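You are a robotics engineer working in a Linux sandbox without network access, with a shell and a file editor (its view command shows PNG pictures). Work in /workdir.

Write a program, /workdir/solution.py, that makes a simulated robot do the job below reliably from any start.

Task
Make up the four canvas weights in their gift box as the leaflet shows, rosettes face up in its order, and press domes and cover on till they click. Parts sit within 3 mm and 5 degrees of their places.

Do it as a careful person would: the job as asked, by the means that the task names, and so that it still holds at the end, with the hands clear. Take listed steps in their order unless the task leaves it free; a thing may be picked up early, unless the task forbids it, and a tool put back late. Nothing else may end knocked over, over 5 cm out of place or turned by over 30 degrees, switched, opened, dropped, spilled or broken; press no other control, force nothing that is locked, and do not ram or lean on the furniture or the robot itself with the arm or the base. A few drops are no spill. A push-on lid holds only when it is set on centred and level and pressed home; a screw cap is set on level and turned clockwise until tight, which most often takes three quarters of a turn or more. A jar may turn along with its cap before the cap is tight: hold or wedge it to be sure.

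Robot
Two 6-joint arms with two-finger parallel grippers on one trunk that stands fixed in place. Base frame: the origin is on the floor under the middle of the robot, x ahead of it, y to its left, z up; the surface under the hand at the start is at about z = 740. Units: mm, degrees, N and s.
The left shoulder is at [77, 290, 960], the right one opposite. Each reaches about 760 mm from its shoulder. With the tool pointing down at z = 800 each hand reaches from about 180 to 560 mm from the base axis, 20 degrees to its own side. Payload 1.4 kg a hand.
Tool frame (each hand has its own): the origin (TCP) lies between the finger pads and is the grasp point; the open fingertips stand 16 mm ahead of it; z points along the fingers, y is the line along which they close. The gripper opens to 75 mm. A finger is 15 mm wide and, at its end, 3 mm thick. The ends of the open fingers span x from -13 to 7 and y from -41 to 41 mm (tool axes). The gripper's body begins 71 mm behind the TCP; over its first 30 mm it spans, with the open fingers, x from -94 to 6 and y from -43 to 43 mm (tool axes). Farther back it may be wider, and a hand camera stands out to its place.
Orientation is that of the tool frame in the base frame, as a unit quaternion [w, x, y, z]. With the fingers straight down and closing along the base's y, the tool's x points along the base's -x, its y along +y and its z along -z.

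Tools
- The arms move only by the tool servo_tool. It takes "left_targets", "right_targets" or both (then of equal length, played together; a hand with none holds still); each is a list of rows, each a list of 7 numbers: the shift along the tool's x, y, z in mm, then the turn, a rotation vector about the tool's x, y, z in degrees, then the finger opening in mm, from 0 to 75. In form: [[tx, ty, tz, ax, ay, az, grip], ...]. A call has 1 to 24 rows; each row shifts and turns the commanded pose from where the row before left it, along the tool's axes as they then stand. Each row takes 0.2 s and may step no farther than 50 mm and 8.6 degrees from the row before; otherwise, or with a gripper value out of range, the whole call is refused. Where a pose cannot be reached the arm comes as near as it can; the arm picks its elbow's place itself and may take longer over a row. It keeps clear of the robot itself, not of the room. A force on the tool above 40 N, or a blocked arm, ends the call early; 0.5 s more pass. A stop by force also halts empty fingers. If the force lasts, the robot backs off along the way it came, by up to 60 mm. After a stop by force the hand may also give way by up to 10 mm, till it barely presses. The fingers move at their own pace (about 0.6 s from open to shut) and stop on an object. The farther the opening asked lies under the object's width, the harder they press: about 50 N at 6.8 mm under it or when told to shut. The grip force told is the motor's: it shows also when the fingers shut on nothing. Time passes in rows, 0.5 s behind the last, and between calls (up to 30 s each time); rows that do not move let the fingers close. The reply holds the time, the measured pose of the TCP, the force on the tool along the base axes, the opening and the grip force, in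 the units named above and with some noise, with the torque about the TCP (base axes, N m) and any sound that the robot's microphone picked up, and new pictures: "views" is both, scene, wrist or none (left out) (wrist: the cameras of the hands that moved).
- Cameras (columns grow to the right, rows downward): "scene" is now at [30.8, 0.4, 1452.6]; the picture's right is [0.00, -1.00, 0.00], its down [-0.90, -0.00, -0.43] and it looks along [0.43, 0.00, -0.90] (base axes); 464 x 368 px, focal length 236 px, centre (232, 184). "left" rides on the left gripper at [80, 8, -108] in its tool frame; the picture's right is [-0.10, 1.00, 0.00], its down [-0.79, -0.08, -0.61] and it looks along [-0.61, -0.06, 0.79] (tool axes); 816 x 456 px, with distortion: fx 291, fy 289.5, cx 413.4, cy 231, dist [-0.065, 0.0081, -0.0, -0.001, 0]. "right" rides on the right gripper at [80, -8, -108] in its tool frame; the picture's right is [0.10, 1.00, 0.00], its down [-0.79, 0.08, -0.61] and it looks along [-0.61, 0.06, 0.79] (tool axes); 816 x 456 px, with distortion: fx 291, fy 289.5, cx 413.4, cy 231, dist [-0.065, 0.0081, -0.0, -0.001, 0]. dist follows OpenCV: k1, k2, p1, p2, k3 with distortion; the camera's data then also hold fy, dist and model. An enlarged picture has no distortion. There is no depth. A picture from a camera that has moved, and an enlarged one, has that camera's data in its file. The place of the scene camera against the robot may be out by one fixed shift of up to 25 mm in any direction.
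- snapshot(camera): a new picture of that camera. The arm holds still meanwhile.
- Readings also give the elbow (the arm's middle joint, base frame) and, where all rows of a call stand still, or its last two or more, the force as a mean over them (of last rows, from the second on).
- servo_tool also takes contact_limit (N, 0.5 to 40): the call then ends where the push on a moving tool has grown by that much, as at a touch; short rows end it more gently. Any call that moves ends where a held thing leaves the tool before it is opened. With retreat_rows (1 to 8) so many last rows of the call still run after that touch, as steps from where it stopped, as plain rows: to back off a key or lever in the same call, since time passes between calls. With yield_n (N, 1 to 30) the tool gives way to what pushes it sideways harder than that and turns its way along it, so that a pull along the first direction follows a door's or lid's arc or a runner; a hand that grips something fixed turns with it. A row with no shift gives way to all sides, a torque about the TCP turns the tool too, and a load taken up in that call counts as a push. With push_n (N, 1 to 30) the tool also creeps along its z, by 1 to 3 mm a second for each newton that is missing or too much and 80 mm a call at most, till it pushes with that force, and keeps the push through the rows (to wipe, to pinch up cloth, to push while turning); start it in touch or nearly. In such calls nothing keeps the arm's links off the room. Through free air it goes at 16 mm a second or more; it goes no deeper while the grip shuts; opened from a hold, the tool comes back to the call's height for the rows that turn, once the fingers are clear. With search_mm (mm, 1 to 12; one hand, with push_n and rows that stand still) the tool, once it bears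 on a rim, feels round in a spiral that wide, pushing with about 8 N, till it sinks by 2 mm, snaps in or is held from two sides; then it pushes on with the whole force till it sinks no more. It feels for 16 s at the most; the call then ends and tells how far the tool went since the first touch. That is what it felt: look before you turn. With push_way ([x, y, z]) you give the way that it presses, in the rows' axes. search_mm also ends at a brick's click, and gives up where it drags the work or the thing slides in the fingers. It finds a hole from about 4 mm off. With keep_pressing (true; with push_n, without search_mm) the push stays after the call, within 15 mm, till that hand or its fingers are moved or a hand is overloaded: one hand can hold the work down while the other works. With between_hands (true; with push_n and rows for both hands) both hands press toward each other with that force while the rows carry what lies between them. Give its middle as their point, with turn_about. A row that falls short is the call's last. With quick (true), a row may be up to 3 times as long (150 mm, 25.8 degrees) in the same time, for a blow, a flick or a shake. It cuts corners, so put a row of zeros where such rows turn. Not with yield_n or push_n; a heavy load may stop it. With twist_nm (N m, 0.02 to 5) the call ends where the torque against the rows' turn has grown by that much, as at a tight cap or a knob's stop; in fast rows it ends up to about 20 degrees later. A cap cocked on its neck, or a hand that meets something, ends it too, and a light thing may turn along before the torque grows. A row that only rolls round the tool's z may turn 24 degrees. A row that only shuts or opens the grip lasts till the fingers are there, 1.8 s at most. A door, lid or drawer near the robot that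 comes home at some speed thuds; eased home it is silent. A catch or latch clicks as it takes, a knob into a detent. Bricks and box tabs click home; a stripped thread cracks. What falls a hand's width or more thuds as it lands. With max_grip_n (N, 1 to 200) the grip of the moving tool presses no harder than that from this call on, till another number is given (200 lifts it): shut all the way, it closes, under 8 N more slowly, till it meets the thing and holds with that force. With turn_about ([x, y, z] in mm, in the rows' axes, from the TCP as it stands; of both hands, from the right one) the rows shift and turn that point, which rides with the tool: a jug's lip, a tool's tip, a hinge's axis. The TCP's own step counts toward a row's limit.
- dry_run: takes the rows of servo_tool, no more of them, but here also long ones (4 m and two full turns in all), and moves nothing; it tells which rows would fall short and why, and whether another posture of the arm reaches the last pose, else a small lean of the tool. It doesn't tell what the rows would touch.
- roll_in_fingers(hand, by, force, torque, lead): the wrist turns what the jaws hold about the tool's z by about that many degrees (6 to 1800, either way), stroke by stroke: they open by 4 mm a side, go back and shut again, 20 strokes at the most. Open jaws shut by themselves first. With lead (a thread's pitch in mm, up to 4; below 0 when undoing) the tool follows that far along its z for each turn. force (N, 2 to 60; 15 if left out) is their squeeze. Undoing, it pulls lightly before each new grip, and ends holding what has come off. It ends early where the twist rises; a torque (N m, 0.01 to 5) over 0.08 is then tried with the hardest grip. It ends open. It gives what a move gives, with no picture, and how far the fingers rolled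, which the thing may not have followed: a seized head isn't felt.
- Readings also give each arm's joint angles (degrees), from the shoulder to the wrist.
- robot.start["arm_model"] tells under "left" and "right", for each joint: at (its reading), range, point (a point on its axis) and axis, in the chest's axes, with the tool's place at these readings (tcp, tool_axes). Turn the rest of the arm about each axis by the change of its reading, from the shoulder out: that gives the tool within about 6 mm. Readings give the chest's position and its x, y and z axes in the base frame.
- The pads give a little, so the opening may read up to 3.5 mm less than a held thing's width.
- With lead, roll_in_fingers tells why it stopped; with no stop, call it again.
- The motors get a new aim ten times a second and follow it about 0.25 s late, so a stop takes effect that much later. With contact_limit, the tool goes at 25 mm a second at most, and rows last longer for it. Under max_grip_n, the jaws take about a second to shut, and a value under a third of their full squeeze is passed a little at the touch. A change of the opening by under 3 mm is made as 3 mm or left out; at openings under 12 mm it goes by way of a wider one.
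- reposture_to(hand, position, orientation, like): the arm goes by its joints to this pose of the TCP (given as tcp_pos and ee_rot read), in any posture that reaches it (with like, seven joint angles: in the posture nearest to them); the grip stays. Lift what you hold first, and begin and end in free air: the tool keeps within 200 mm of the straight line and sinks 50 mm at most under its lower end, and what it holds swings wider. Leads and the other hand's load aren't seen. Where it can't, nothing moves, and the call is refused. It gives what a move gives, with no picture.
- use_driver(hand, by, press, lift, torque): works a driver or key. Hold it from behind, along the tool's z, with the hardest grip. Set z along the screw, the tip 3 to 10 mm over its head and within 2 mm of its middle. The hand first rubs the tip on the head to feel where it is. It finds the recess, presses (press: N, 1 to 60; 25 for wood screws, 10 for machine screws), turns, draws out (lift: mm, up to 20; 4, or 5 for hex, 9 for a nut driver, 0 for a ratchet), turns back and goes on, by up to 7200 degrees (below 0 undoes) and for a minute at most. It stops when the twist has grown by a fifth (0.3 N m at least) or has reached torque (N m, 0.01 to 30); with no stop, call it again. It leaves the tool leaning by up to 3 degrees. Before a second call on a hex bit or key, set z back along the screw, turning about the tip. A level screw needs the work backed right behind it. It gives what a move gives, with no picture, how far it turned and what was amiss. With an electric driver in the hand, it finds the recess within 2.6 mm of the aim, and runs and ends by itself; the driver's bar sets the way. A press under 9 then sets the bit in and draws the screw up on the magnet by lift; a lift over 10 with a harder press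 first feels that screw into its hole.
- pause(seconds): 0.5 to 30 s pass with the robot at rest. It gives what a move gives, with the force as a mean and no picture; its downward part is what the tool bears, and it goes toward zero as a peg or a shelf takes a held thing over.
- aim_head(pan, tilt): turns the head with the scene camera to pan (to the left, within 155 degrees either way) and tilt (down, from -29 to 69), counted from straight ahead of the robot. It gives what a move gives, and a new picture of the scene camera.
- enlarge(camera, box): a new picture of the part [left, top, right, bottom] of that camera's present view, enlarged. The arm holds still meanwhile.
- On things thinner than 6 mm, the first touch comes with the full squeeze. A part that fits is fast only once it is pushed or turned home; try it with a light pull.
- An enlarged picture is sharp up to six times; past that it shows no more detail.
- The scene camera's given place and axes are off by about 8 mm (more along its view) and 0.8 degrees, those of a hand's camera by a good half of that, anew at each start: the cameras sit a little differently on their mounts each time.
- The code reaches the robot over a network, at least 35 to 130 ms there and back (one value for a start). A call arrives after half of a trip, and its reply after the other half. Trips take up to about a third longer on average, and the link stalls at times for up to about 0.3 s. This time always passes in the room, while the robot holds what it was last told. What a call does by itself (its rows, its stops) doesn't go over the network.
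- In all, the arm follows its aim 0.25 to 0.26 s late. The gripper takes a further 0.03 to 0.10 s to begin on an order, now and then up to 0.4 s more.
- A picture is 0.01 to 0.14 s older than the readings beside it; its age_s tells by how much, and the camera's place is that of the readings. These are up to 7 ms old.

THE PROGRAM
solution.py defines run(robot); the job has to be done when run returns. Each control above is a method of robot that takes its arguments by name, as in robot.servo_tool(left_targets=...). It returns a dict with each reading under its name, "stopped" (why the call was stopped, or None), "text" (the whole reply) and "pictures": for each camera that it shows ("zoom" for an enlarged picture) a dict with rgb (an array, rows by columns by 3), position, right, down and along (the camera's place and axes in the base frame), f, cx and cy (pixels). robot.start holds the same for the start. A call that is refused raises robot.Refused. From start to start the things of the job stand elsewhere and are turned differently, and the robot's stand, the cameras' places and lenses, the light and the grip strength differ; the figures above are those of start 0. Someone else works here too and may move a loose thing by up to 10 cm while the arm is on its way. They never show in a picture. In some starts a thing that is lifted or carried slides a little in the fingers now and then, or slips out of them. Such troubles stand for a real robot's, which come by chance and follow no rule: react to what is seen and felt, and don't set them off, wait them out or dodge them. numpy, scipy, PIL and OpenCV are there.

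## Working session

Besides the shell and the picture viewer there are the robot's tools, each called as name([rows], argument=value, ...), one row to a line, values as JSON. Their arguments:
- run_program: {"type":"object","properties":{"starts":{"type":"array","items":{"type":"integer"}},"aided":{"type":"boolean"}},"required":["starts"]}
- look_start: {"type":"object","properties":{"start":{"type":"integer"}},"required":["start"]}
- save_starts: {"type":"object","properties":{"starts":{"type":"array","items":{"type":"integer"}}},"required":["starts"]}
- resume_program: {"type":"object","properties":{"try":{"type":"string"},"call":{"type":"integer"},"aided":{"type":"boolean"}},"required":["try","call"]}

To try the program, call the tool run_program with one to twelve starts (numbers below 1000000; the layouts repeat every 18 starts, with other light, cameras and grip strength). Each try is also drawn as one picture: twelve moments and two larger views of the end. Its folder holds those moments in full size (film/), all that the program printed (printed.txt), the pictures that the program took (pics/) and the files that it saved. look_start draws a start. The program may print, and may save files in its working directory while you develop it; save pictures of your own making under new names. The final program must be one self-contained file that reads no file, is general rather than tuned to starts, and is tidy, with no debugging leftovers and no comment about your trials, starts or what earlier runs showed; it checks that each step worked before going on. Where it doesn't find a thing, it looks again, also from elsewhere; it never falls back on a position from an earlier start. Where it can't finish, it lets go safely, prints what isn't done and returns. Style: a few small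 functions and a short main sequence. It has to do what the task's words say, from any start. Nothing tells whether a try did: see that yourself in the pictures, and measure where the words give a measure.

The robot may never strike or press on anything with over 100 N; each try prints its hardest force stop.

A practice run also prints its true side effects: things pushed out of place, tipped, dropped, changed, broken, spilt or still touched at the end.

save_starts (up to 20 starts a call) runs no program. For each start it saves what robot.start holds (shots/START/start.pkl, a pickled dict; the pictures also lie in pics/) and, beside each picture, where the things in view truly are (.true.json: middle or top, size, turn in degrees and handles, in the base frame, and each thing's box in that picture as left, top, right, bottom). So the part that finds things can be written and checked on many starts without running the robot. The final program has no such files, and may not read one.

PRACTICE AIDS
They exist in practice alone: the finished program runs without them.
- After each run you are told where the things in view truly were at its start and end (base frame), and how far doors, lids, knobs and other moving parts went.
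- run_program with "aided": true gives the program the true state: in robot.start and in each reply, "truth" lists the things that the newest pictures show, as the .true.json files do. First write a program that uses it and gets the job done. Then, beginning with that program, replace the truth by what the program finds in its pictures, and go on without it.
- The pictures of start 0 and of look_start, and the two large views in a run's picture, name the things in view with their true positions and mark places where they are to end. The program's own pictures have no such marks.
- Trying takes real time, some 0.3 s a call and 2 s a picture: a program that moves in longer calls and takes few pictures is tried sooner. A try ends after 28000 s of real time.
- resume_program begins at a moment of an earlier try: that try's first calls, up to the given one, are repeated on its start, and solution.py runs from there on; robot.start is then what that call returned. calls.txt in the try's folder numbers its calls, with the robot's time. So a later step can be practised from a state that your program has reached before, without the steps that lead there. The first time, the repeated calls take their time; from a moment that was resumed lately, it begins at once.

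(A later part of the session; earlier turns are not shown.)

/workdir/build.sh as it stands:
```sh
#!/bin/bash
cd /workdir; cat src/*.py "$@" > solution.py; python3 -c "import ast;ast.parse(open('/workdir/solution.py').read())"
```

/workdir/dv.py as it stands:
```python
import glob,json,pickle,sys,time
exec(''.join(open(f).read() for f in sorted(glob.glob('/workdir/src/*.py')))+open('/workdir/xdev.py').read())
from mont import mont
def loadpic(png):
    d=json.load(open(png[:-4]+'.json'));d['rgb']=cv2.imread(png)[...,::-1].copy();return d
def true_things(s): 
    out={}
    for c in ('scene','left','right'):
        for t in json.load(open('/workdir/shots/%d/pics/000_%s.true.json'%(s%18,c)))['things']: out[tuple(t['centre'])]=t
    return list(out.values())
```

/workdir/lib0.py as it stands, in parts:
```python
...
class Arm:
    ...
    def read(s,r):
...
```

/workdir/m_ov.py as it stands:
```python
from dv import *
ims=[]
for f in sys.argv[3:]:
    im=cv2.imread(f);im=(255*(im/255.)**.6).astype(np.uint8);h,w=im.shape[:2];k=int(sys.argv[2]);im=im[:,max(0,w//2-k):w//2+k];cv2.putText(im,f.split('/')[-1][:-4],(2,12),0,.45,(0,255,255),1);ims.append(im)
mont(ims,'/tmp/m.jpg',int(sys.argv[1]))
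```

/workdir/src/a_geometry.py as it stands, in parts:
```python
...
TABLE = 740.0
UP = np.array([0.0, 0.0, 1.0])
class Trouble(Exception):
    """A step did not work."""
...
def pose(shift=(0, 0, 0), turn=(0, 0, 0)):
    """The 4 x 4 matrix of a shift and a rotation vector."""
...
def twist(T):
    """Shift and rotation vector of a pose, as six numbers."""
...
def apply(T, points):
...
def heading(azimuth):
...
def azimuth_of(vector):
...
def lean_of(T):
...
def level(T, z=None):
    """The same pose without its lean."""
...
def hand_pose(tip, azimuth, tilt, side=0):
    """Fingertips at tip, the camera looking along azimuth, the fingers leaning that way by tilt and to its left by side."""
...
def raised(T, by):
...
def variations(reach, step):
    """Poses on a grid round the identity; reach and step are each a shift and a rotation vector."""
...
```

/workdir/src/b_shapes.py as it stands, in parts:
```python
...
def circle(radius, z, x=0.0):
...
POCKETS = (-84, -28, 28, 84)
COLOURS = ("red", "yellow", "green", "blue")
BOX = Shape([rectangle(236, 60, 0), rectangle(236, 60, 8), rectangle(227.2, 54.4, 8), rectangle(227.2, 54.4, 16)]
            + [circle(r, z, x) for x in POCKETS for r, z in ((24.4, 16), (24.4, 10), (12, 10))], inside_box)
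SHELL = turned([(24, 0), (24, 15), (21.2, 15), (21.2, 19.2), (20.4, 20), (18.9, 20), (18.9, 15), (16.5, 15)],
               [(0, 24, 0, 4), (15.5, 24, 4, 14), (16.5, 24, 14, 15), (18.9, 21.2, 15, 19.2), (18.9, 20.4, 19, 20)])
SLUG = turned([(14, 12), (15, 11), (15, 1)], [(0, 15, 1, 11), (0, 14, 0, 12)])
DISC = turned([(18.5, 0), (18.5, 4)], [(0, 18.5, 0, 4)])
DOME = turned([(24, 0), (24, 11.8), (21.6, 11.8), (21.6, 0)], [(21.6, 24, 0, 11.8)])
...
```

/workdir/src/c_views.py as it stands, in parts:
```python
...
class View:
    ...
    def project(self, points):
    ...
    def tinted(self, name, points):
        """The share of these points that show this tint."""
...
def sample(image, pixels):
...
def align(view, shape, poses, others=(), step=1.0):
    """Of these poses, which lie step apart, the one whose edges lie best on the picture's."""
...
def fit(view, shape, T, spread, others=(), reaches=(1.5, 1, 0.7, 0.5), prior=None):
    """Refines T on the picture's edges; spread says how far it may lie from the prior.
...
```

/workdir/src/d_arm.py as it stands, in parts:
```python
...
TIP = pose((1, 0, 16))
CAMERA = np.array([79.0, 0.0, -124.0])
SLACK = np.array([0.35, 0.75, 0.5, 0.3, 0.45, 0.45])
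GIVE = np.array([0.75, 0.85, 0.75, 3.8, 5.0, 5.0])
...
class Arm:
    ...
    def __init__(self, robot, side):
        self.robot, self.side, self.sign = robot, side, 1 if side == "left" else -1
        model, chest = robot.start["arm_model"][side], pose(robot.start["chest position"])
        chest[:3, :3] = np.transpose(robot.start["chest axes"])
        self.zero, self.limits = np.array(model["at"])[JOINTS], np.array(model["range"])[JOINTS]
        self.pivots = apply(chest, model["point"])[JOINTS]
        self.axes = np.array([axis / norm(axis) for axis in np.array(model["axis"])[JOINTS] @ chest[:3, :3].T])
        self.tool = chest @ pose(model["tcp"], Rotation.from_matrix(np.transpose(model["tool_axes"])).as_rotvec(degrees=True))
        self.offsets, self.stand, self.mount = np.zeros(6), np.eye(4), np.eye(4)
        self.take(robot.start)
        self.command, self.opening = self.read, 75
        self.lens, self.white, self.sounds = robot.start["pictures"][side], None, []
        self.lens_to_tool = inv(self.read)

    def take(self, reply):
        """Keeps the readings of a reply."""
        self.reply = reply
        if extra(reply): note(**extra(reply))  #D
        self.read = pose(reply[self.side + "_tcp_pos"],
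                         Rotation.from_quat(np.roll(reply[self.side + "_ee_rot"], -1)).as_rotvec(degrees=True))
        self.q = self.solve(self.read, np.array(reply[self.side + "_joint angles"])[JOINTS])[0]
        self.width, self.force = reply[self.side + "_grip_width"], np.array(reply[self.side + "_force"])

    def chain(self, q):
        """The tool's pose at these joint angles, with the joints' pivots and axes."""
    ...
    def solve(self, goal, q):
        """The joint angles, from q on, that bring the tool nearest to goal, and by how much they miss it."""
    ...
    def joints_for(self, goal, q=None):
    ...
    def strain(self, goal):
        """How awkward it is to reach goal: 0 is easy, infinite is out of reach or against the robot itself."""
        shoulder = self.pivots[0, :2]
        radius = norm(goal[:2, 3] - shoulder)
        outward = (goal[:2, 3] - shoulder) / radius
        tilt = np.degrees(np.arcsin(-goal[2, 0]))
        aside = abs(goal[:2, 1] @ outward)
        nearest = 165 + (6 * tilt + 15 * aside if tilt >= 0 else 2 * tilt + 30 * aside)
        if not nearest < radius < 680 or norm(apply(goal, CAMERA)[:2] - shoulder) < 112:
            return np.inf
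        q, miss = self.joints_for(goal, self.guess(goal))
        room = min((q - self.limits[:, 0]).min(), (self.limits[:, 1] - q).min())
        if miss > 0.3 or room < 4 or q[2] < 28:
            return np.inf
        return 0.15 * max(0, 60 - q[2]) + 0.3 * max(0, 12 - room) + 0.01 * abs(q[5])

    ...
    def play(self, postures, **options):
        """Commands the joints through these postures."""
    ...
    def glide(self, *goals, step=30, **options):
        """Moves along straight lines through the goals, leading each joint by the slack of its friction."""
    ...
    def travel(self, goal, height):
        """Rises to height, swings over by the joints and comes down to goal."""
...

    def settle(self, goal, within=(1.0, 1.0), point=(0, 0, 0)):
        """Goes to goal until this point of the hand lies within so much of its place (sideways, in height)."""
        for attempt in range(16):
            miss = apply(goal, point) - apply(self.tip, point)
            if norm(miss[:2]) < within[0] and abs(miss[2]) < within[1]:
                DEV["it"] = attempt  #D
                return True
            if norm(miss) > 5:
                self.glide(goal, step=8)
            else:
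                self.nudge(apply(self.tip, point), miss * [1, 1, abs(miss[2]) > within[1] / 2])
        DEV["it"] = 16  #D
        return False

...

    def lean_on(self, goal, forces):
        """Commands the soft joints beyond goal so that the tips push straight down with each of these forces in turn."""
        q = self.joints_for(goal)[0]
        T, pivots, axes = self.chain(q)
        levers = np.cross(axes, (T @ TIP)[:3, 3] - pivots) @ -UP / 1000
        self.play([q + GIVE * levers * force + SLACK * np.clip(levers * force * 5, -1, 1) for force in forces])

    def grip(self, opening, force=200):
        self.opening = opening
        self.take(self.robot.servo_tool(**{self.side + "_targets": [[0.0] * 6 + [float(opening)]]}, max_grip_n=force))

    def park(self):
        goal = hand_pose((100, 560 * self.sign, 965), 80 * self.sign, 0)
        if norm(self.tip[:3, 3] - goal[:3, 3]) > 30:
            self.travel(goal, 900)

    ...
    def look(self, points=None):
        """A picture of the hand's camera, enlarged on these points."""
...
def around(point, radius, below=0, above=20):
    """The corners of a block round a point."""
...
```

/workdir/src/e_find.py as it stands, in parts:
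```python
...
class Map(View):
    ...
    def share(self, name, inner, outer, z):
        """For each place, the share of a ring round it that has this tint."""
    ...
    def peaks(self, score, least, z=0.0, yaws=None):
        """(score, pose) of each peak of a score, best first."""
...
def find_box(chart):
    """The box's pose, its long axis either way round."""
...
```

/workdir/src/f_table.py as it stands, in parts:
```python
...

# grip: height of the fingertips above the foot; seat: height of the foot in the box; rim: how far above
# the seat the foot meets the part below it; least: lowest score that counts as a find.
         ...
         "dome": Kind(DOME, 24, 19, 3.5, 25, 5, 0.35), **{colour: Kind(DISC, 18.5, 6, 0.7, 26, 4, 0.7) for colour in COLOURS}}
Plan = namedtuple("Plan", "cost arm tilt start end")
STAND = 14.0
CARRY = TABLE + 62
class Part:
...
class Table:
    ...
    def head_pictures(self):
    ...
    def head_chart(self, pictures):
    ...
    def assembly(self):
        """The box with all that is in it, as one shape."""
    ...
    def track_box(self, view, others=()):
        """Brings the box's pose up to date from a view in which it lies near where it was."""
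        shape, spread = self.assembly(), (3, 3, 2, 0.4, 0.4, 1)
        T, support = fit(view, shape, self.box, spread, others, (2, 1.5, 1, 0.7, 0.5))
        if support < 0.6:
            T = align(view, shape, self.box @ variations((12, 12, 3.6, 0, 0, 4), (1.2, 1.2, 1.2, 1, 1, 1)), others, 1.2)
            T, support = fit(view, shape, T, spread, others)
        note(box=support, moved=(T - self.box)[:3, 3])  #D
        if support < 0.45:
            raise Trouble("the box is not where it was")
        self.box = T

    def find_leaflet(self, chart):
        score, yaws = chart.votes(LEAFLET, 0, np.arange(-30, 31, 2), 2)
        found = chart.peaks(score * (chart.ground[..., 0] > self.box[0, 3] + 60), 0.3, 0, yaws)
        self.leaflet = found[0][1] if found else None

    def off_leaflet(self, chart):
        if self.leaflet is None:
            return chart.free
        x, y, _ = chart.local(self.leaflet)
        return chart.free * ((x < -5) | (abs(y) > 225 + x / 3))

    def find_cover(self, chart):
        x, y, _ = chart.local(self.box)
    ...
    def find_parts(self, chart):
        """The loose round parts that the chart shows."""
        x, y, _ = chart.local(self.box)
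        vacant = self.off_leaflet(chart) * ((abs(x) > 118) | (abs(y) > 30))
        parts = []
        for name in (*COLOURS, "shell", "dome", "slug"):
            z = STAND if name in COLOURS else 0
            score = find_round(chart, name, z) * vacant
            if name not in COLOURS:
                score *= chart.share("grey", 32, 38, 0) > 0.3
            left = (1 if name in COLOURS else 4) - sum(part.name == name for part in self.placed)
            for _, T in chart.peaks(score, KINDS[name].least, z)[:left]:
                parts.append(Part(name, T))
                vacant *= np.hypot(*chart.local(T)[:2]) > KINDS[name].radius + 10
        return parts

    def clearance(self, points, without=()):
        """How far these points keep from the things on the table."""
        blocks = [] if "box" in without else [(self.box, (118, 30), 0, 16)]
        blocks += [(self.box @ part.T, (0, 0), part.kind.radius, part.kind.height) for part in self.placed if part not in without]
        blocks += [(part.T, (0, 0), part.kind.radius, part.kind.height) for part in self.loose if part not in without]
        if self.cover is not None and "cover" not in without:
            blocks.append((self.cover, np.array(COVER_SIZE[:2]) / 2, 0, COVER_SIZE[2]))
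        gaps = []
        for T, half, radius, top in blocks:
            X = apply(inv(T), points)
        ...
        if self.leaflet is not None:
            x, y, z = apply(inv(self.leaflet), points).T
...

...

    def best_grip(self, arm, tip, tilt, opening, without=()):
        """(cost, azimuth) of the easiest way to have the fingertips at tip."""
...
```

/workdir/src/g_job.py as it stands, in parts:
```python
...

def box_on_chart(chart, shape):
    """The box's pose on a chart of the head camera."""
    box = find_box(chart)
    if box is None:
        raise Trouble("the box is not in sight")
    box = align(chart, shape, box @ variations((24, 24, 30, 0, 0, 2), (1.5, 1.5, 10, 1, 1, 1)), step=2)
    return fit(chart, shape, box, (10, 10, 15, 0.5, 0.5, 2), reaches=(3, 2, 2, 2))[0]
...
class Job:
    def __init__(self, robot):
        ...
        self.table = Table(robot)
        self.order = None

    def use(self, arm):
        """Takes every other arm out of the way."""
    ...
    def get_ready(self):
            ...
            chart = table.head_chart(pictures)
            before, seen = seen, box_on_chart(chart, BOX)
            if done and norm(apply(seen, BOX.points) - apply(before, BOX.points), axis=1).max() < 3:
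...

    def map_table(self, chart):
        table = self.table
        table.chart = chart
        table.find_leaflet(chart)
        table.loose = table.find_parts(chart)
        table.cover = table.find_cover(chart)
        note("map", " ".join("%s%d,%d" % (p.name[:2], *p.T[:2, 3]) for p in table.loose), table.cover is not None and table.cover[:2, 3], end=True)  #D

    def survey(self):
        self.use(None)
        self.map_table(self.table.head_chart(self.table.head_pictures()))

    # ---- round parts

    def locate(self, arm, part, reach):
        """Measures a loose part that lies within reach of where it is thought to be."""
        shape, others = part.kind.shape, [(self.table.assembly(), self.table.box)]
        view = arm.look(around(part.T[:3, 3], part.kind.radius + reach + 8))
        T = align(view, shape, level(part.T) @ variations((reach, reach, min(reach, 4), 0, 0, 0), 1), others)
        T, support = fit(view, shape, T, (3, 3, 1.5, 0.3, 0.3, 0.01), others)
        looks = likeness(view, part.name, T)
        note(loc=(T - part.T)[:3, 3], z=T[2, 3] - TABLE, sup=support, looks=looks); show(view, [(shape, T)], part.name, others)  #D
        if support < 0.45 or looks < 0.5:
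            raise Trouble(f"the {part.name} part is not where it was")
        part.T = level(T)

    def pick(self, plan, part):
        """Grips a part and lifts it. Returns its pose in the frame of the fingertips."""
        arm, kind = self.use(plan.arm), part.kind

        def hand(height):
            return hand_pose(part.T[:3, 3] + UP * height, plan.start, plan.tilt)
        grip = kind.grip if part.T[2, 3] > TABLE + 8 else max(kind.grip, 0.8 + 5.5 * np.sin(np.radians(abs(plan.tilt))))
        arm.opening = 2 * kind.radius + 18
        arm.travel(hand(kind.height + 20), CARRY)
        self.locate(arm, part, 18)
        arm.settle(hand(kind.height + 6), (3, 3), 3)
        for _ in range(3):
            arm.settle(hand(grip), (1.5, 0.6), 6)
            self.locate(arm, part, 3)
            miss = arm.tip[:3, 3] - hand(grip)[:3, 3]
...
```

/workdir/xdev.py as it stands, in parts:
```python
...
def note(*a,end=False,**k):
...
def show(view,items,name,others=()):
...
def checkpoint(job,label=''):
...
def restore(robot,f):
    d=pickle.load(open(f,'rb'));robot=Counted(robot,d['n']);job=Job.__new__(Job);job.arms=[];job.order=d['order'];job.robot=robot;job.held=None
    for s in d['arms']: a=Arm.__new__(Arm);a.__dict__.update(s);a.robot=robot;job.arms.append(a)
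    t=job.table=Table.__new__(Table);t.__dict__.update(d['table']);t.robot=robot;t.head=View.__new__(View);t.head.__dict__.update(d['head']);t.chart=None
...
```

View /tmp/m.jpg

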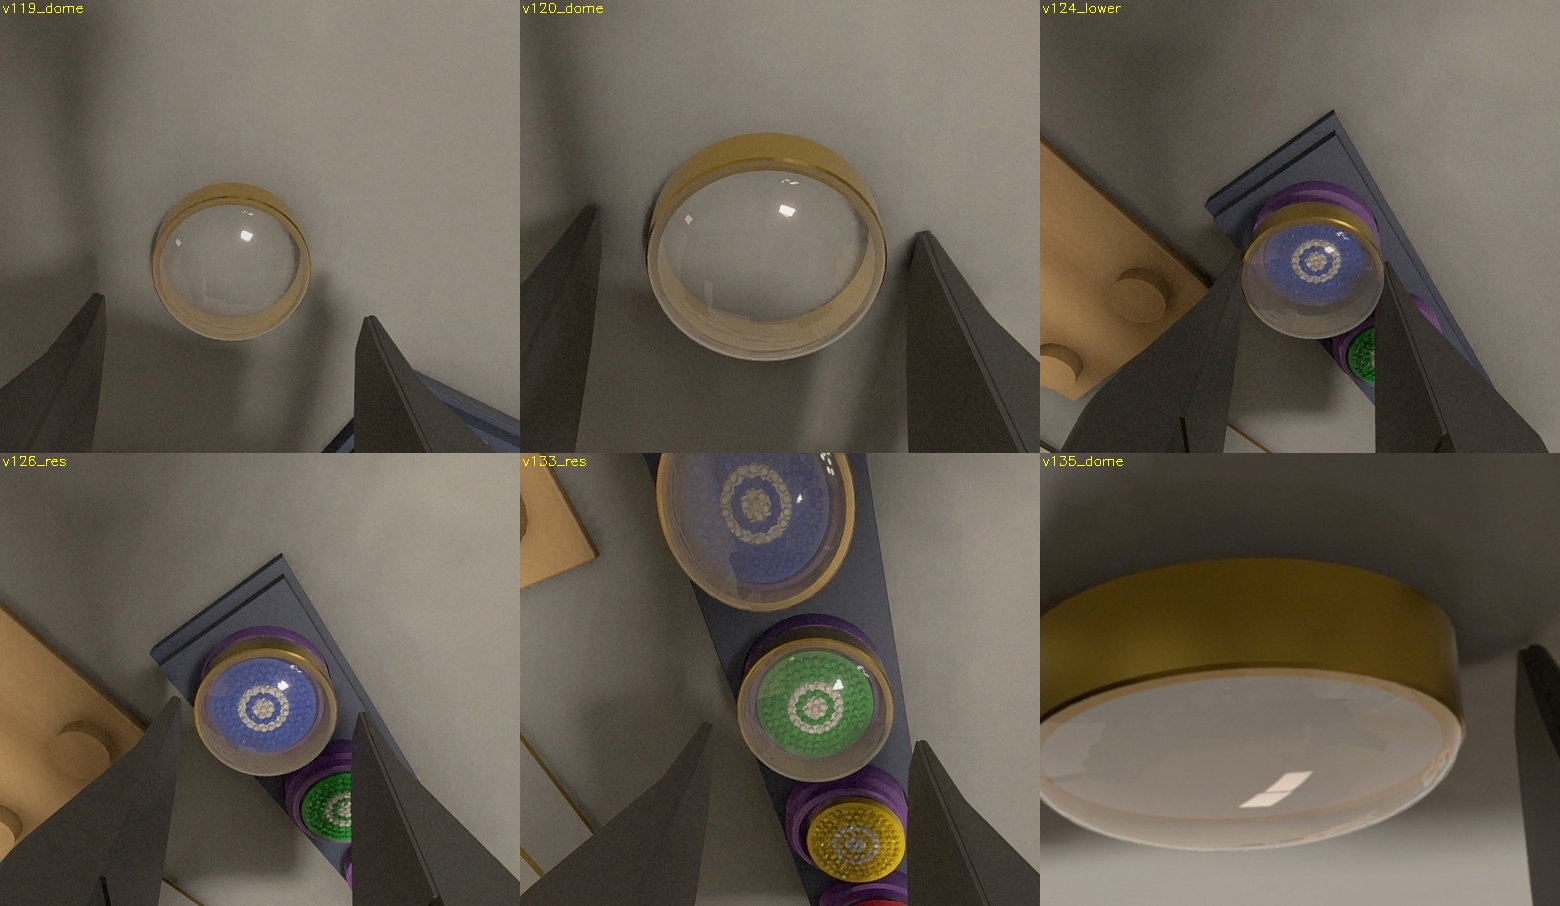

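```bash
cd /workdir && python3 - <<'E'
s=open('src/d_arm.py').read()
a=s.index("    def settle(self"); b=s.index("    def lean_on(self")
s=s[:a]+'''    def settle(self, goal, within=(1.0, 1.0), points=((0, 0, 0),)):
        """Goes to goal until these points of the hand lie within so much of their places (sideways, in height)."""
        for _ in range(10):
            miss = apply(goal, points) - apply(self.tip, points)
            sideways, height = norm(miss[:, :2], axis=1).max(), abs(miss[:, 2].mean())
            if sideways < within[0] and height < within[1]:
                return
            if max(sideways, height) > 5:
                self.glide(goal, step=8)
            else:
                self.nudge(apply(self.tip, points), np.r_[miss[:, :2].ravel(), miss[:, 2].mean() * (height > within[1] / 2)])

    def nudge(self, points, shifts):
        """Shifts points of the hand sideways and their middle in height, by elbow and wrist, which have the least play."""
        _, pivots, axes = self.chain(self.q + self.offsets)
        moves = np.radians(np.cross(axes[2:], points[:, None] - pivots[2:]))
        slopes = np.vstack([*moves[..., :2].transpose(0, 2, 1), moves[..., 2].mean(0)])
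        first = self.solve(self.command, self.q)[0]
        last = first + np.r_[0, 0, np.linalg.solve(slopes.T @ slopes + 0.03 * np.eye(4), slopes.T @ shifts)]
        self.play([(first + last) / 2, last])

'''+s[b:]
a=s.index("    def lean_on(self"); b=s.index("    def grip(self")
s=s[:a]+'''    def lean_on(self, goals, force):
        """Commands the soft joints beyond these poses, so that the tips pass through them pushing down with this force."""
        q, postures = self.q, []
        for goal in goals:
            q = self.joints_for(goal, q)[0]
            T, pivots, axes = self.chain(q)
            torques = force * np.cross(axes, (T @ TIP)[:3, 3] - pivots) @ -UP / 1000
            postures.append(q + GIVE * torques + SLACK * np.clip(5 * torques, -1, 1))
        self.play(postures)

'''+s[b:]
s=s.replace('''        self.reply = reply
''','''        self.reply = reply
        self.snaps += any(word in str(reply.get("heard")) for word in ("snap", "click"))
''')
s=s.replace('self.lens, self.white, self.sounds = robot.start["pictures"][side], None, []','self.lens, self.white = robot.start["pictures"][side], None')
s=s.replace('''np.zeros(6), np.eye(4), np.eye(4)
        self.take''','''np.zeros(6), np.eye(4), np.eye(4)
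        self.snaps = 0
        self.take''')
s=s.replace('''        if not nearest < radius < 680 or norm(apply(goal, CAMERA)[:2] - shoulder) < 112:
''','''        across = -self.sign * azimuth_of(outward)
        if not nearest < radius < 680 or across > 60 or norm(apply(goal, CAMERA)[:2] - shoulder) < 112:
''')
s=s.replace('''    def park(self):''','''    def rise(self, by):
        self.glide(raised(self.tip, by), step=8)

    def park(self):''')
open('src/d_arm.py','w').write(s)

s=open('src/f_table.py').read()
s=s.replace('''Plan = namedtuple("Plan", "cost arm tilt start end")''','''Plan = namedtuple("Plan", "cost arm tilt azimuth")
TILTS = (0, 10, -12, 20, -24, 28, 35, 41)''')
a=s.index("    def best_grip(self")
s=s[:a]+'''    def grip_at(self, arm, tilt, kind, foot, without=()):
        """The easiest way for an arm at this tilt to have its fingers round a part whose foot is there."""
        hosts = [part for part in self.placed if norm((self.box @ part.T)[:2, 3] - foot[:2]) < 10]
        tip, opening = foot + UP * kind.grip, 2 * kind.radius + (9 if self.on_box(foot) else 18)
        bearing = azimuth_of(tip - arm.pivots[0])
        cost, roll = min((self.cost(arm, hand_pose(tip, bearing + roll, tilt), opening, [*without, *hosts]), roll)
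                         for roll in (-108, *range(-90, 91, 15), 108))
        return Plan(cost, arm, tilt, bearing + roll)

    def on_box(self, point):
        return (abs(apply(inv(self.box), point)[:2]) < (125, 40)).all()

    def plan(self, arms, part, foot=None, relay=np.inf):
        """The easiest grip of a part with which it can be carried to foot. One that takes it part of the way costs relay more."""
        best = Plan(np.inf, None, 0, 0)
        for tilt, arm in product(TILTS, arms):
            if best.cost < 0.1 * abs(tilt):
                break
            plan = self.grip_at(arm, tilt, part.kind, part.T[:3, 3], [part])
            cost = plan.cost + 0.1 * abs(tilt)
            if cost < best.cost and foot is not None:
                cost += min(relay, self.grip_at(arm, tilt, part.kind, foot, [part]).cost)
            if cost < best.cost:
                best = plan._replace(cost=cost)
        return best

    def free_spots(self):
        """Bare places on the table, nearest to the box first."""
        bare = self.chart.share("grey", 0, 45, 0)
        spots = [np.array([x, y, TABLE]) for x, y in product(range(240, 541, 30), range(-240, 241, 30))]
        spots = [spot for spot in spots if sample(bare, self.chart.project(spot)[None, None]) > 0.95 and self.clearance(spot[None]) > 50]
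        return sorted(spots, key=lambda spot: norm(spot - self.box[:3, 3]))

    def seat(self, name, pocket):
        """Where a part belongs, in the frame of the box: in the pocket, or on the shell that stands in it."""
        shell = self.shell_in(pocket)
        return pose((*(shell.T[:2, 3] if shell else (pocket, 0)), KINDS[name].seat))

    def shell_in(self, pocket):
        return next((part for part in self.placed if part.name == "shell" and abs(part.T[0, 3] - pocket) < 10), None)

    def wanted(self, name):
        return (1 if name in COLOURS else 4) - sum(part.name == name for part in self.placed)
'''
s=s.replace('''            left = (1 if name in COLOURS else 4) - sum(part.name == name for part in self.placed)
            for _, T in chart.peaks(score, KINDS[name].least, z)[:left]:''','''            for _, T in chart.peaks(score, KINDS[name].least, z)[:self.wanted(name)]:''')
s=s.replace('''        blocks = [] if "box" in without else [(self.box, (118, 30), 0, 16)]
''','''        blocks = [(self.box, (118, 30), 0, 16)]
''')
s=s.replace('''        self.box = T

''','''        self.box = T

    def track_shell(self, view, pocket, others):
        """Measures where the shell stands in its pocket, in which it has some play."""
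        shell = self.shell_in(pocket)
        if shell:
            others = [*others, *((part.kind.shape, self.box @ part.T) for part in self.placed if part is not shell)]
            T, support = fit(view, SHELL, self.box @ shell.T, (1, 1, 0.2, 0.2, 0.2, 0.01), others, (1.2, 0.8, 0.5))
            shift = (inv(self.box) @ T)[:2, 3] - (pocket, 0)
            note(shell=shift, s=support)  #D
            if support > 0.55 and norm(shift) < 2.5:
                shell.T[:2, 3] = shift + (pocket, 0)

''',1)
open('src/f_table.py','w').write(s)

s=open('src/g_job.py').read()
a=s.index("    def map_table(self, chart):")
s=s[:a]+'''    def map_table(self, chart):
        table = self.table
        table.chart = chart
        table.find_leaflet(chart)
        table.loose = table.find_parts(chart)
        table.cover = table.find_cover(chart)
        note("map", " ".join("%s%d,%d" % (p.name[:2], *p.T[:2, 3]) for p in table.loose), end=True)  #D

    def survey(self):
        """Maps the table anew with the arms out of the way."""
        table = self.table
        self.use(None)
        chart = table.head_chart(table.head_pictures())
        seen = box_on_chart(chart, table.assembly(), table.box)
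        note(BOX=(seen - table.box)[:3, 3])  #D
        if norm(apply(seen, BOX.points) - apply(table.box, BOX.points), axis=1).max() > 5:
            table.box = level(seen, TABLE)
        self.map_table(chart)

    def recover(self, trouble):
        """Frees the hand, unless it still carries something, and takes stock."""
        note("TROUBLE", trouble, end=True)  #D
        if self.load and not self.load.in_fingers():
            self.load = None
        for arm in self.arms:
            if arm.opening == 0 and not (self.load and self.load.arm is arm):
                arm.grip(min(75, arm.width + 10))
        self.survey()

    # ---- round parts

    def install(self, name, pocket):
        """Puts a round part in its place and makes sure that it sits there."""
        table = self.table
        for _ in range(12):
            try:
                if not self.load and sum(part.name == name for part in table.loose) < table.wanted(name):
                    if self.confirm(name, pocket):
                        return table.placed.append(Part(name, table.seat(name, pocket)))
                    self.survey()
                if not self.load:
                    self.fetch(name, pocket)
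                self.deliver(pocket)
            except Trouble as trouble:
                self.recover(trouble)
        raise Trouble(f"the {name} part does not get into its place")

    def over_seat(self, name, pocket):
        return (self.table.box @ self.table.seat(name, pocket))[:3, 3] + UP * KINDS[name].rim

    def fetch(self, name, pocket):
        """Picks up the part of this name that is easiest to bring to the pocket."""
        table, goal = self.table, self.over_seat(name, pocket)
        parts = sorted((part for part in table.loose if part.name == name), key=lambda part: part.T[1, 3])
        others = [self.over_seat(name, x)[1] for x in POCKETS[POCKETS.index(pocket):]]
        if not parts:
            raise Trouble(f"no {name} part is in sight")
        part = parts[min(sorted(others).index(goal[1]), len(parts) - 1)]
        plan = table.plan(self.arms, part, goal, relay=15)
        note("==", name, pocket, plan.arm and plan.arm.side, plan.cost, plan.tilt, int(plan.azimuth), end=True)  #D
        if plan.arm is None:
            raise Trouble(f"the {name} part is out of reach")
        self.pick(plan, part)

    def locate(self, arm, part, reach):
        """Measures a loose part that lies within reach of where it is thought to be."""
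        shape, others = part.kind.shape, [(self.table.assembly(), self.table.box)]
        view = arm.look(around(part.T[:3, 3], part.kind.radius + reach + 8))
        T = align(view, shape, level(part.T) @ variations((reach, reach, min(reach, 4), 0, 0, 0), 1), others)
        T, support = fit(view, shape, T, (3, 3, 1.5, 0.3, 0.3, 0.01), others)
        looks = likeness(view, part.name, T)
        note(loc=(T - part.T)[:3, 3], z=T[2, 3] - TABLE, sup=support, looks=looks); show(view, [(shape, T)], part.name, others)  #D
        if support < 0.4 or looks < 0.5:
            raise Trouble(f"the {part.name} part is not where it was")
        part.T = level(T)

    def pick(self, plan, part):
        """Grips a part and lifts it."""
        arm, kind = self.use(plan.arm), part.kind

        def hand(height):
            return hand_pose(part.T[:3, 3] + UP * height, plan.azimuth, plan.tilt)
        grip = kind.grip if part.T[2, 3] > TABLE + 8 else max(kind.grip, 0.5 + 5.5 * np.sin(np.radians(abs(plan.tilt))))
        arm.opening = 2 * kind.radius + 18
        arm.travel(hand(kind.height + 20), CARRY)
        self.locate(arm, part, 18)
        arm.settle(hand(kind.height + 6), (3, 3))
        for _ in range(3):
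            arm.settle(hand(grip), (1.5, kind.leeway))
            self.locate(arm, part, 3)
            miss = arm.tip[:3, 3] - hand(grip)[:3, 3]
            if norm(miss[:2]) < 2.5 and abs(miss[2]) < kind.leeway + 0.4:
                break
        if norm(miss[:2]) > 4 or abs(miss[2]) > kind.leeway + 1.2:
            raise Trouble(f"the fingers do not get round the {part.name} part")
        arm.grip(0, GRIP)
        note(miss=miss, w=arm.width, end=True)  #D
        load = Load(arm, part, pose(part.T[:3, 3], UP * plan.azimuth), plan.tilt)
        load.check()
        self.load = load
        self.table.loose.remove(part)
        arm.glide(raised(hand(grip), 15), step=5)
        load.measure()

    def deliver(self, pocket):
        """Lets the carried part into its seat, or sets it down where it can be gripped better."""
        load, table = self.load, self.table
        part, arm = load.part, self.use(load.arm)
        plan = table.grip_at(arm, load.tilt, part.kind, self.over_seat(part.name, pocket))
        load.tries += 1
        if plan.cost > 15 or load.tries > 2 or load.crooked():
            return self.set_down(self.over_seat(part.name, pocket))

        def place():
            return pose(self.over_seat(part.name, pocket) + DEV.get("off", 0), UP * plan.azimuth)
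        arm.travel(load.hand(raised(place(), 18)), CARRY)
        for attempt in range(8):
            view = arm.look(around(place()[:3, 3], 50, 15, 25))
            load.measure(view)
            table.track_box(view, load.shapes())
            table.track_shell(view, pocket, load.shapes())
            miss = load.T[:3, 3] - place()[:3, 3]
            note(miss=miss, end=True); show(view, load.shapes() + [(table.assembly(), table.box)], "lower")  #D
            if norm(miss[:2]) < 0.8 + 0.12 * attempt and miss[2] < 3.2:
                return self.let_go()
            arm.settle(load.hand(raised(place(), 1.7)), (0.7, 1.1), [load.held[:3, 3]])
        raise Trouble(f"the {part.name} part does not come to rest over its seat")

    def set_down(self, goal=None):
        """Puts the carried part on a bare place from which it can be brought to goal."""
        load, table, options = self.load, self.table, []
        for spot in table.free_spots():
            plan = table.grip_at(load.arm, load.tilt, load.part.kind, spot)
            if plan.cost < np.inf:
                onward = 0 if goal is None else table.plan(self.arms, Part(load.part.name, pose(spot)), goal).cost
                options.append((plan.cost + min(onward, 50), *spot, plan.azimuth))
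            if options and (min(options)[0] < 2 or len(options) > 10):
                break
        if not options:
            raise Trouble(f"there is no room to set the {load.part.name} part down")
        _, *spot, azimuth = min(options)
        note("== down", np.array(spot), min(options)[0], end=True)  #D
        hand = hand_pose(spot, azimuth, load.tilt)
        hand[:3, 3] += spot - (hand @ load.held)[:3, 3]
        hand[2, 3] += TABLE + 1 - apply(hand @ load.held, load.part.kind.shape.points)[:, 2].min()
        load.arm.travel(raised(hand, 12), CARRY)
        load.arm.settle(hand, (3, 1.2))
        load.check()
        table.loose.append(Part(load.part.name, pose(spot)))
        self.let_go()

    def let_go(self):
        arm, self.load = self.load.arm, None
        arm.grip(min(75, arm.width + 10))
        arm.rise(25)

    def confirm(self, name, pocket):
        """Sees to it that a part lying at its seat sits home in it. False if there is none."""
        table, kind = self.table, KINDS[name]
        nearest = sorted(self.arms, key=lambda arm: norm(arm.tip[:3, 3] - table.box[:3, 3]))
        there = Part(name, pose(self.over_seat(name, pocket)))
        plan = min(table.plan(nearest[:1], there), table.plan(nearest[1:], there), key=lambda plan: plan.cost + 6 * nearest.index(plan.arm or nearest[1]))
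        if plan.arm is None:
            raise Trouble("the box is out of reach")
        arm = self.use(plan.arm)

        def hand(T, height=0):
            return hand_pose(apply(T, UP * kind.height) + UP * height, plan.azimuth, plan.tilt)
        for _ in range(5):
            arm.opening = 75
            above = hand(table.box @ table.seat(name, pocket), 24)
            arm.travel(above, above[2, 3] if norm(arm.tip[:2, 3] - above[:2, 3]) < 20 else CARRY)
            T = self.inspect(arm, name, pocket)
            if T is None:
                return False
            seat = table.box @ table.seat(name, pocket)
            astray = inv(seat) @ T
            if norm(astray[:2, 3]) > 2.5 or astray[2, 3] > kind.proud or lean_of(astray) > 4.5:
                way = (seat - T)[:3, 3] * [1, 1, 0]
                rub(arm, hand(T), way * (1 + 2.5 / norm(way)), 38 if name == "shell" else 12)
            elif name != "dome" or press_home(arm, hand(T)):
                return True
        raise Trouble(f"the {name} part does not go home")

    def inspect(self, arm, name, pocket):
        """The pose of the part that lies at this seat, or None."""
        table, shape = self.table, KINDS[name].shape
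        view = arm.look(around(self.over_seat(name, pocket), 50, 15, 25))
        table.track_box(view, [(shape, table.box @ table.seat(name, pocket))])
        seat, others = table.box @ table.seat(name, pocket), [(table.assembly(), table.box)]
        rim = KINDS[name].rim
        cocked = align(view, shape, raised(seat, 0.75 * rim) @ variations((8, 8, 0.6 * rim, 12, 12, 0), (1, 1, 0.2 * rim, 6, 6, 1)), others)
        fits = [fit(view, shape, T, (2, 2, 2, 4, 4, 0.01), others) for T in (seat, cocked)]
        T, support = fits[1] if fits[1][1] > max(0.6, fits[0][1]) else fits[0]
        looks = likeness(view, name, T)
        note(*[x for F, s in fits for x in ("RES", twist(inv(seat) @ F)[:5], s)], looks=looks, end=True); show(view, [(shape, T), others[0]], "res")  #D
        return T if support > 0.35 and looks > 0.5 else None


class Load:
    """A thing between the fingers; held is its pose in the frame of the fingertips."""

    def __init__(self, arm, part, T, tilt):
        self.arm, self.part, self.tilt, self.tries = arm, part, tilt, 0
        self.held = inv(arm.tip) @ T
        self.held[1, 3] = 0
        self.first = self.held

    @property
    def T(self):
        return self.arm.tip @ self.held

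    def hand(self, T):
        """The pose of the fingertips that puts the thing at T."""
        return T @ inv(self.held)

    def shapes(self):
        return [(self.part.kind.shape, self.T)]

    def in_fingers(self):
        return abs(self.arm.width + 1 - 2 * self.part.kind.radius) < 3.5

    def check(self):
        if not self.in_fingers():
            raise Trouble(f"the {self.part.name} part is not in the fingers")

    def crooked(self):
        return lean_of(inv(self.first) @ self.held) > 14

    def measure(self, view=None):
        """Measures how the thing sits between the fingers."""
        self.check()
        shape = self.part.kind.shape
        view = view or self.arm.look(around(self.T[:3, 3], 40, 10, 25))
        best = (self.T, 0.0)
        for reach in ((0, 0, 0, 0, 0, 0), (3, 0, 4, 0, 6, 0), (14, 0, 14, 0, 42, 0)):
            if best[1] < (0.8 if reach[0] < 5 else 0.55):
                T = align(view, shape, self.T @ variations(reach, (1, 1, 1, 1, 3, 1)))
                best = max(best, fit(view, shape, T, (2, 0.4, 2, 0.4, 3, 0.01)), key=lambda found: found[1])
        note(held=twist(inv(self.T) @ best[0])[[0, 1, 2, 4]], sup=best[1])  #D
        if best[1] < 0.4:
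            show(view, [(shape, best[0])], "lost")  #D
            raise Trouble(f"the {self.part.name} part cannot be made out in the fingers")
        self.held = inv(self.arm.tip) @ best[0]


def touch(arm, goal, opening):
    """Sets the fingertips lightly on something."""
    arm.grip(opening)
    arm.settle(raised(goal, 5), (1.5, 2.5))
    arm.lean_on([raised(goal, 2), goal, goal], 4)


def rub(arm, goal, way, opening):
    """Slides what lies under the fingertips along this way."""
    touch(arm, goal, opening)
    arm.lean_on([pose(way * share) @ goal for share in (0.3, 0.6, 0.9, 1.2, 1.4, 1.4)], 4)
    note("rub", way, arm.tip[:3, 3] - goal[:3, 3], arm.force, end=True)  #D
    arm.rise(20)


def press_home(arm, goal):
    """Presses on a part harder and harder until it clicks."""
    snaps = arm.snaps
    touch(arm, goal, 12)
    for force in range(8, 33, 3):
        if arm.snaps == snaps:
            arm.lean_on([goal] * 3, force)
            note(force, arm.force[2])  #D
    note(arm.tip[:3, 3] - goal[:3, 3], end=True)  #D
    arm.lean_on([goal] * 2, 2)
    arm.glide(raised(goal, 25), step=8)
    return arm.snaps > snaps


def likeness(view, name, T):
    """How much of a part's own colour the view shows where the part would be."""
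    tint, radius, z = {"shell": ("purple", 19.6, 20), "slug": ("grey", 9, 12), "dome": ("gold", 23.5, 11)}.get(name, (name, 15, 5))
    points = apply(T, circle(radius, z)[:, :3])
    if name == "dome":
        points = points[np.argsort(norm(points - view.T[:3, 3], axis=1))[:30]]
    return view.tinted(tint, points)


GRIP = 20
'''
s=s.replace("        self.order = None\n","        self.order = self.load = None\n")
s=s.replace('''def box_on_chart(chart, shape):
    """The box's pose on a chart of the head camera."""
    box = find_box(chart)
    if box is None:
        raise Trouble("the box is not in sight")
''','''def box_on_chart(chart, shape, before=np.eye(4)):
    """The box's pose on a chart of the head camera, the same way round as before."""
    box = find_box(chart)
    if box is None:
        raise Trouble("the box is not in sight")
    box = box @ pose(turn=UP * 180 * (box[:3, 0] @ before[:3, 0] < 0))
''')
s=s.replace("before, seen = seen, box_on_chart(chart, BOX)","before, seen = seen, box_on_chart(chart, BOX, seen)")
open('src/g_job.py','w').write(s)

s=open('src/f_table.py').read()
a=s.index("# grip: height"); b=s.index("Plan = namedtuple")
s=s[:a]+'''# grip, leeway: height of the fingertips above the foot and how far it may be out; seat: height of the foot
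# in the box; rim: how far above its seat the foot meets the part below it; proud: how far it may seem to stand
# above its seat when it is in; least: lowest score that counts as a find.
Kind = namedtuple("Kind", "shape radius height grip leeway seat rim proud least")
KINDS = {"shell": Kind(SHELL, 24, 20, 8.5, 1.5, 10, 6, 2, 0.75), "slug": Kind(SLUG, 15, 12, 6, 1.2, 14, 11, 3, 0.25),
         "dome": Kind(DOME, 24, 19, 4, 1.2, 25, 5, 3, 0.35),
         **{colour: Kind(DISC, 18.5, 6, 0.7, 0.7, 26, 4, 1.7, 0.7) for colour in COLOURS}}
'''+s[b:]
open('src/f_table.py','w').write(s)
s=open('xdev.py').read()
s=s.replace("job.held=None","job.load=None").replace("a.robot=robot;","a.robot=robot;a.snaps=0;")
open('xdev.py','w').write(s)
E
cat > exp18.py <<'E'
import glob
def run(robot):
    job=restore(robot,glob.glob('/workdir/runs/022_start15/ck*ready.pkl')[0]);t=job.table;job.survey()
    dl=job.deliver
    def deliver(p): dl(p);DEV['off']=0
    job.deliver=deliver
    for stage in ('shell','slug','disc','dome'):
        for k,x in enumerate(POCKETS):
            DEV['off']=heading(100*k+40*len(stage))*{'disc':(0,3,4,3.5)}.get(stage,(0,4.5,0,6))[k]+UP*(4*(stage=='slug' and k==3))
            job.install(job.order[k] if stage=='disc' else stage,x)
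        checkpoint(job,stage)
E
./build.sh xdev.py exp18.py
```

```text
(no output)
```

resume_program(try="022_start15", call=51)

```text
start 15: the program crashed; ended at 1260 s after 809 calls; force stops 0; side effects: none; picture: runs/028_start15/film.png
truly, at the start (base frame, mm): gift box base middle [415.0, 11.0, 748.0], turned -92.0 degrees; weight shell middle [260.0, 212.0, 750.0], turned 125.0 degrees; steel slug middle [593.0, 257.0, 746.0], turned -149.0 degrees; rosette disc middle [565.0, -161.0, 757.0], turned -87.0 degrees; weight shell middle [322.0, 121.0, 750.0], turned -41.0 degrees; steel slug middle [277.0, 41.0, 746.0], turned -21.0 degrees; rosette disc middle [492.0, -95.0, 757.0], turned -87.0 degrees; weight shell middle [283.0, -28.0, 750.0], turned 59.0 degrees; steel slug middle [403.0, 191.0, 746.0], turned -62.0 degrees; rosette disc middle [562.0, -92.0, 757.0], turned -87.0 degrees; weight shell middle [422.0, 270.0, 750.0], turned -89.0 degrees; steel slug middle [286.0, 310.0, 746.0], turned -24.0 degrees; rosette disc middle [495.0, -165.0, 757.0], turned -87.0 degrees; gold-rimmed dome middle [456.0, -326.0, 749.0], turned -40.0 degrees; gold-rimmed dome middle [243.0, -271.0, 749.0], turned -101.0 degrees; gold-rimmed dome middle [370.0, -180.0, 749.0], turned -18.0 degrees
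truly, at the end (base frame, mm): gift box base middle [406.0, 16.0, 748.0], turned -95.0 degrees; weight shell middle [409.0, 44.0, 760.0], turned 80.0 degrees; steel slug middle [405.0, -11.0, 772.0], turned 167.0 degrees; rosette disc middle [565.0, -161.0, 757.0], turned -87.0 degrees; weight shell middle [404.0, -12.0, 760.0], turned -111.0 degrees; steel slug middle [398.0, -68.0, 760.0], turned -36.0 degrees; rosette disc middle [492.0, -95.0, 757.0], turned -87.0 degrees; weight shell middle [398.0, -68.0, 760.0], turned 36.0 degrees; rosette disc middle [562.0, -92.0, 757.0], turned -87.0 degrees; weight shell middle [414.0, 100.0, 760.0], turned -162.0 degrees; steel slug middle [286.0, 310.0, 746.0], turned -24.0 degrees; rosette disc middle [495.0, -165.0, 757.0], turned -87.0 degrees; gold-rimmed dome middle [456.0, -326.0, 749.0], turned -40.0 degrees; gold-rimmed dome middle [243.0, -271.0, 749.0], turned -101.0 degrees; gold-rimmed dome middle [370.0, -180.0, 749.0], turned -18.0 degrees; gold-rimmed dome middle [370.0, -311.0, 749.0], turned -119.0 degrees
Traceback (most recent call last):
  File "solution.py", line 1233, in run
    job.install(job.order[k] if stage=='disc' else stage,x)
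    ~~~~~~~~~~~^^^^^^^^^^^^^^^^^^^^^^^^^^^^^^^^^^^^^^^^^^^^
  File "solution.py", line 944, in install
    raise Trouble(f"the {name} part does not get into its place")
<run_path>.Trouble: the slug part does not get into its place
```

```bash
cd /workdir; R=runs/028_start15; grep -E 'TROUBLE|==|RES|rub|BOX' $R/log.txt | cut -c1-230 | head -50; echo; sed -n '/== shell -28/,/RES/p' $R/log.txt | cut -c1-200; python3 m_ov.py 4 200 $(ls $R/v*res.jpg | head -12)
```

```text
0| BOX=[-0.0 0.0 0.0] map re552,-174 ye481,-107 gr551,-104 bl482,-176 sh418,260 sh254,204 sh317,113 sh274,-36 do357,-189 do228,-277 do354,-319 do440,-335 sl269,33 sl397,181 sl2
0| == shell -84 right 0.01 0 50
5| box=0.93 moved=[-0.5 1.4 0.1] RES [-0.3 -0.2 0.1 0.1 -0.0] 0.84 RES [-0.3 -0.2 0.2 0.1 0.0] 0.84 looks=1.00
6| == shell -28 left 0.72 0 -36
10| box=0.71 moved=[1.6 1.4 -0.0] RES [-0.6 0.4 -1.3 0.5 -1.3] 0.44 RES [-2.8 -1.5 3.7 -7.1 6.5] 0.62 looks=0.91
11| rub [-2.4 5.2 -0.0] [-10.7 11.4 -18.7] [2.1 -1.7 1.2]
11| box=0.71 moved=[-1.4 -1.6 -0.5] RES [0.0 0.1 -0.3 0.0 0.3] 0.75 RES [0.1 0.1 -0.2 -0.0 0.3] 0.75 looks=1.00
12| == shell 28 left 0.30 0 -26
16| box=0.82 moved=[1.1 0.7 0.2] RES [-0.2 0.0 0.5 -0.2 -0.0] 0.75 RES [-0.1 0.1 0.6 -0.2 -0.1] 0.75 looks=1.00
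17| == shell 84 left 0.43 0 -6
22| box=0.71 moved=[0.5 -0.3 -0.5] RES [0.5 0.1 0.3 -0.2 -0.4] 0.78 RES [0.5 0.1 0.4 -0.2 -0.5] 0.77 looks=1.00
23| == slug -84 right 0.14 0 57
28| box=0.81 moved=[1.0 -0.1 0.1] RES [-0.1 -0.2 0.3 0.6 0.6] 0.82 RES [-3.1 2.1 5.9 0.3 -0.2] 0.78 looks=1.00
29| == slug -28 left 0.72 0 -19
39| TROUBLE the slug part does not come to rest over its seat
39| BOX=[-1.8 1.1 0.1] map re552,-174 ye481,-107 gr551,-104 bl482,-177 do228,-277 do357,-189 do354,-319 do440,-335 sl283,302 sl588,244
47| TROUBLE the slug part does not come to rest over its seat
47| BOX=[-4.5 2.8 2.7] map re552,-174 ye481,-107 gr551,-104 bl482,-176 do357,-189 do228,-277 do354,-319 do440,-335 sl283,302 sl588,244
47| == down [300.0 0.0 740.0] 0.29
47| == slug -28 right 0.28 0 51
51| box=0.63 moved=[-0.7 0.7 1.0] RES [0.1 0.2 0.8 -0.6 -2.2] 0.36 RES [-0.2 -0.9 7.8 -15.4 -13.9] 0.72 looks=1.00
52| rub [-3.2 1.3 -0.0] [-4.3 -1.2 -1.7] [0.6 -0.3 6.8]
52| box=0.69 moved=[0.1 -0.2 -1.8] RES [0.6 0.5 1.4 0.6 -2.9] 0.38 RES [-1.4 -0.6 8.0 -15.2 -13.9] 0.70 looks=1.00
53| rub [-1.4 3.8 -0.0] [-3.2 0.8 0.4] [-2.0 -1.6 6.0]
53| box=0.68 moved=[0.6 -0.8 0.4] RES [0.3 0.9 2.3 -1.6 -5.7] 0.42 RES [-1.5 -0.5 7.7 -14.8 -13.2] 0.70 looks=1.00
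54| rub [-1.3 3.9 -0.0] [-3.9 -0.3 -0.5] [-1.7 -2.2 5.8]
54| box=0.69 moved=[-0.5 0.1 0.6] RES [0.1 0.1 1.0 -0.8 -2.3] 0.31 RES [-1.5 -0.9 8.5 -11.3 -10.8] 0.56 looks=1.00
55| BOX=[-0.1 1.4 -0.9] map re552,-174 ye481,-107 gr551,-104 bl482,-177 do228,-277 do357,-189 do354,-319 do440,-335 sl283,302 sl588,244
55| == slug -28 left 2.17 20 -6
61| box=0.60 moved=[-3.2 -1.4 0.1] RES [0.1 -0.1 0.2 -0.4 -0.5] 0.32 RES [1.2 -0.2 12.8 -0.8 0.0] 0.86 looks=0.71
62| rub [-1.5 -3.3 -0.0] [-2.0 -1.0 -2.1] [0.9 0.0 7.3]
62| box=0.59 moved=[1.3 0.9 0.4] RES [0.5 -0.1 0.0 -0.4 -0.4] 0.34 RES [1.5 -0.2 12.8 -0.8 -0.3] 0.86 looks=0.70
63| rub [-1.2 -3.8 -0.0] [-6.0 -2.1 -2.2] [-1.7 3.0 5.8]
63| box=0.58 moved=[0.5 0.8 0.0] RES [0.6 -0.3 0.3 0.2 -0.0] 0.34 RES [1.8 -0.7 13.1 -0.4 -0.1] 0.82 looks=0.61
64| rub [-2.0 -3.9 -0.0] [-6.0 -2.0 -2.6] [0.3 0.5 7.2]
64| box=0.62 moved=[0.0 -0.1 -1.0] RES [0.5 0.0 0.4 -0.1 0.1] 0.32 RES [1.9 -0.3 13.4 -0.3 -0.4] 0.85 looks=0.69
65| rub [-1.2 -4.2 -0.0] [-3.9 -1.4 -2.1] [-2.1 1.9 5.7]
65| box=0.60 moved=[-0.7 -0.6 0.2] RES [0.2 -0.1 0.3 -0.1 0.3] 0.33 RES [1.5 -0.2 12.8 -0.4 -0.2] 0.85 looks=0.69
66| rub [-1.0 -3.8 -0.0] [-3.9 -0.9 -1.6] [-1.7 2.4 7.2]
66| TROUBLE the slug part does not go home
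66| BOX=[-1.3 -0.5 -1.3] map re552,-174 ye481,-107 gr551,-104 bl482,-176 do228,-277 do357,-189 do354,-319 do440,-335 sl283,302
66| box=0.59 moved=[-1.1 -1.5 -0.4] RES [0.3 0.1 0.3 0.4 0.0] 0.33 RES [1.5 -0.4 13.1 -0.6 -0.1] 0.83 looks=0.63
67| rub [-1.5 -3.7 -0.0] [-4.1 -2.2 -1.7] [-1.4 2.7 5.9]
67| box=0.61 moved=[1.6 1.6 0.7] RES [0.3 -0.3 0.0 0.3 0.4] 0.28 RES [1.9 -0.7 13.2 -0.2 -0.5] 0.82 looks=0.77
68| rub [-1.8 -4.0 -0.0] [-6.9 -2.1 -2.5] [-2.7 3.3 5.5]
68| box=0.61 moved=[0.4 0.4 0.1] RES [0.1 -0.2 0.1 -0.4 -0.3] 0.33 RES [1.2 -0.3 12.9 -0.4 0.1] 0.82 looks=0.68
69| rub [-1.3 -3.4 -0.0] [-7.0 -1.6 -1.9] [-2.6 1.9 6.6]
69| box=0.61 moved=[0.1 -0.1 0.3] RES [0.0 -0.2 0.5 -0.1 -0.4] 0.32 RES [1.2 -0.5 13.1 -0.8 -0.2] 0.84 looks=0.67
70| rub [-2.0 -3.1 -0.0] [-6.4 -1.7 -2.6] [-0.9 2.2 6.3]
70| box=0.61 moved=[-0.2 0.1 -0.8] RES [0.2 -0.2 0.5 0.4 -0.4] 0.28 RES [1.3 -0.7 13.3 -0.5 -0.3] 0.84 looks=0.71

6| == shell -28 left 0.72 0 -36
8| loc=[-4.1 -0.9 0.1] z=0.11 sup=0.82 looks=1.00 loc=[-0.5 0.5 0.5] z=0.59 sup=0.87 looks=0.99 miss=[-0.5 0.2 -1.8] w=46.90
8| held=[0.3 -0.2 -0.1 0.0] sup=0.78 held=[0.4 0.4 0.4 0.0] sup=0.79 box=0.76 moved=[1.5 -1.2 1.3] miss=[-0.6 2.2 16.2]
9| held=[0.2 -0.6 0.1 0.0] sup=0.83 box=0.75 moved=[-0.4 0.3 0.5] miss=[-0.7 -0.0 0.3]
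10| box=0.71 moved=[1.6 1.4 -0.0] RES [-0.6 0.4 -1.3 0.5 -1.3] 0.44 RES [-2.8 -1.5 3.7 -7.1 6.5] 0.62 looks=0.91
```

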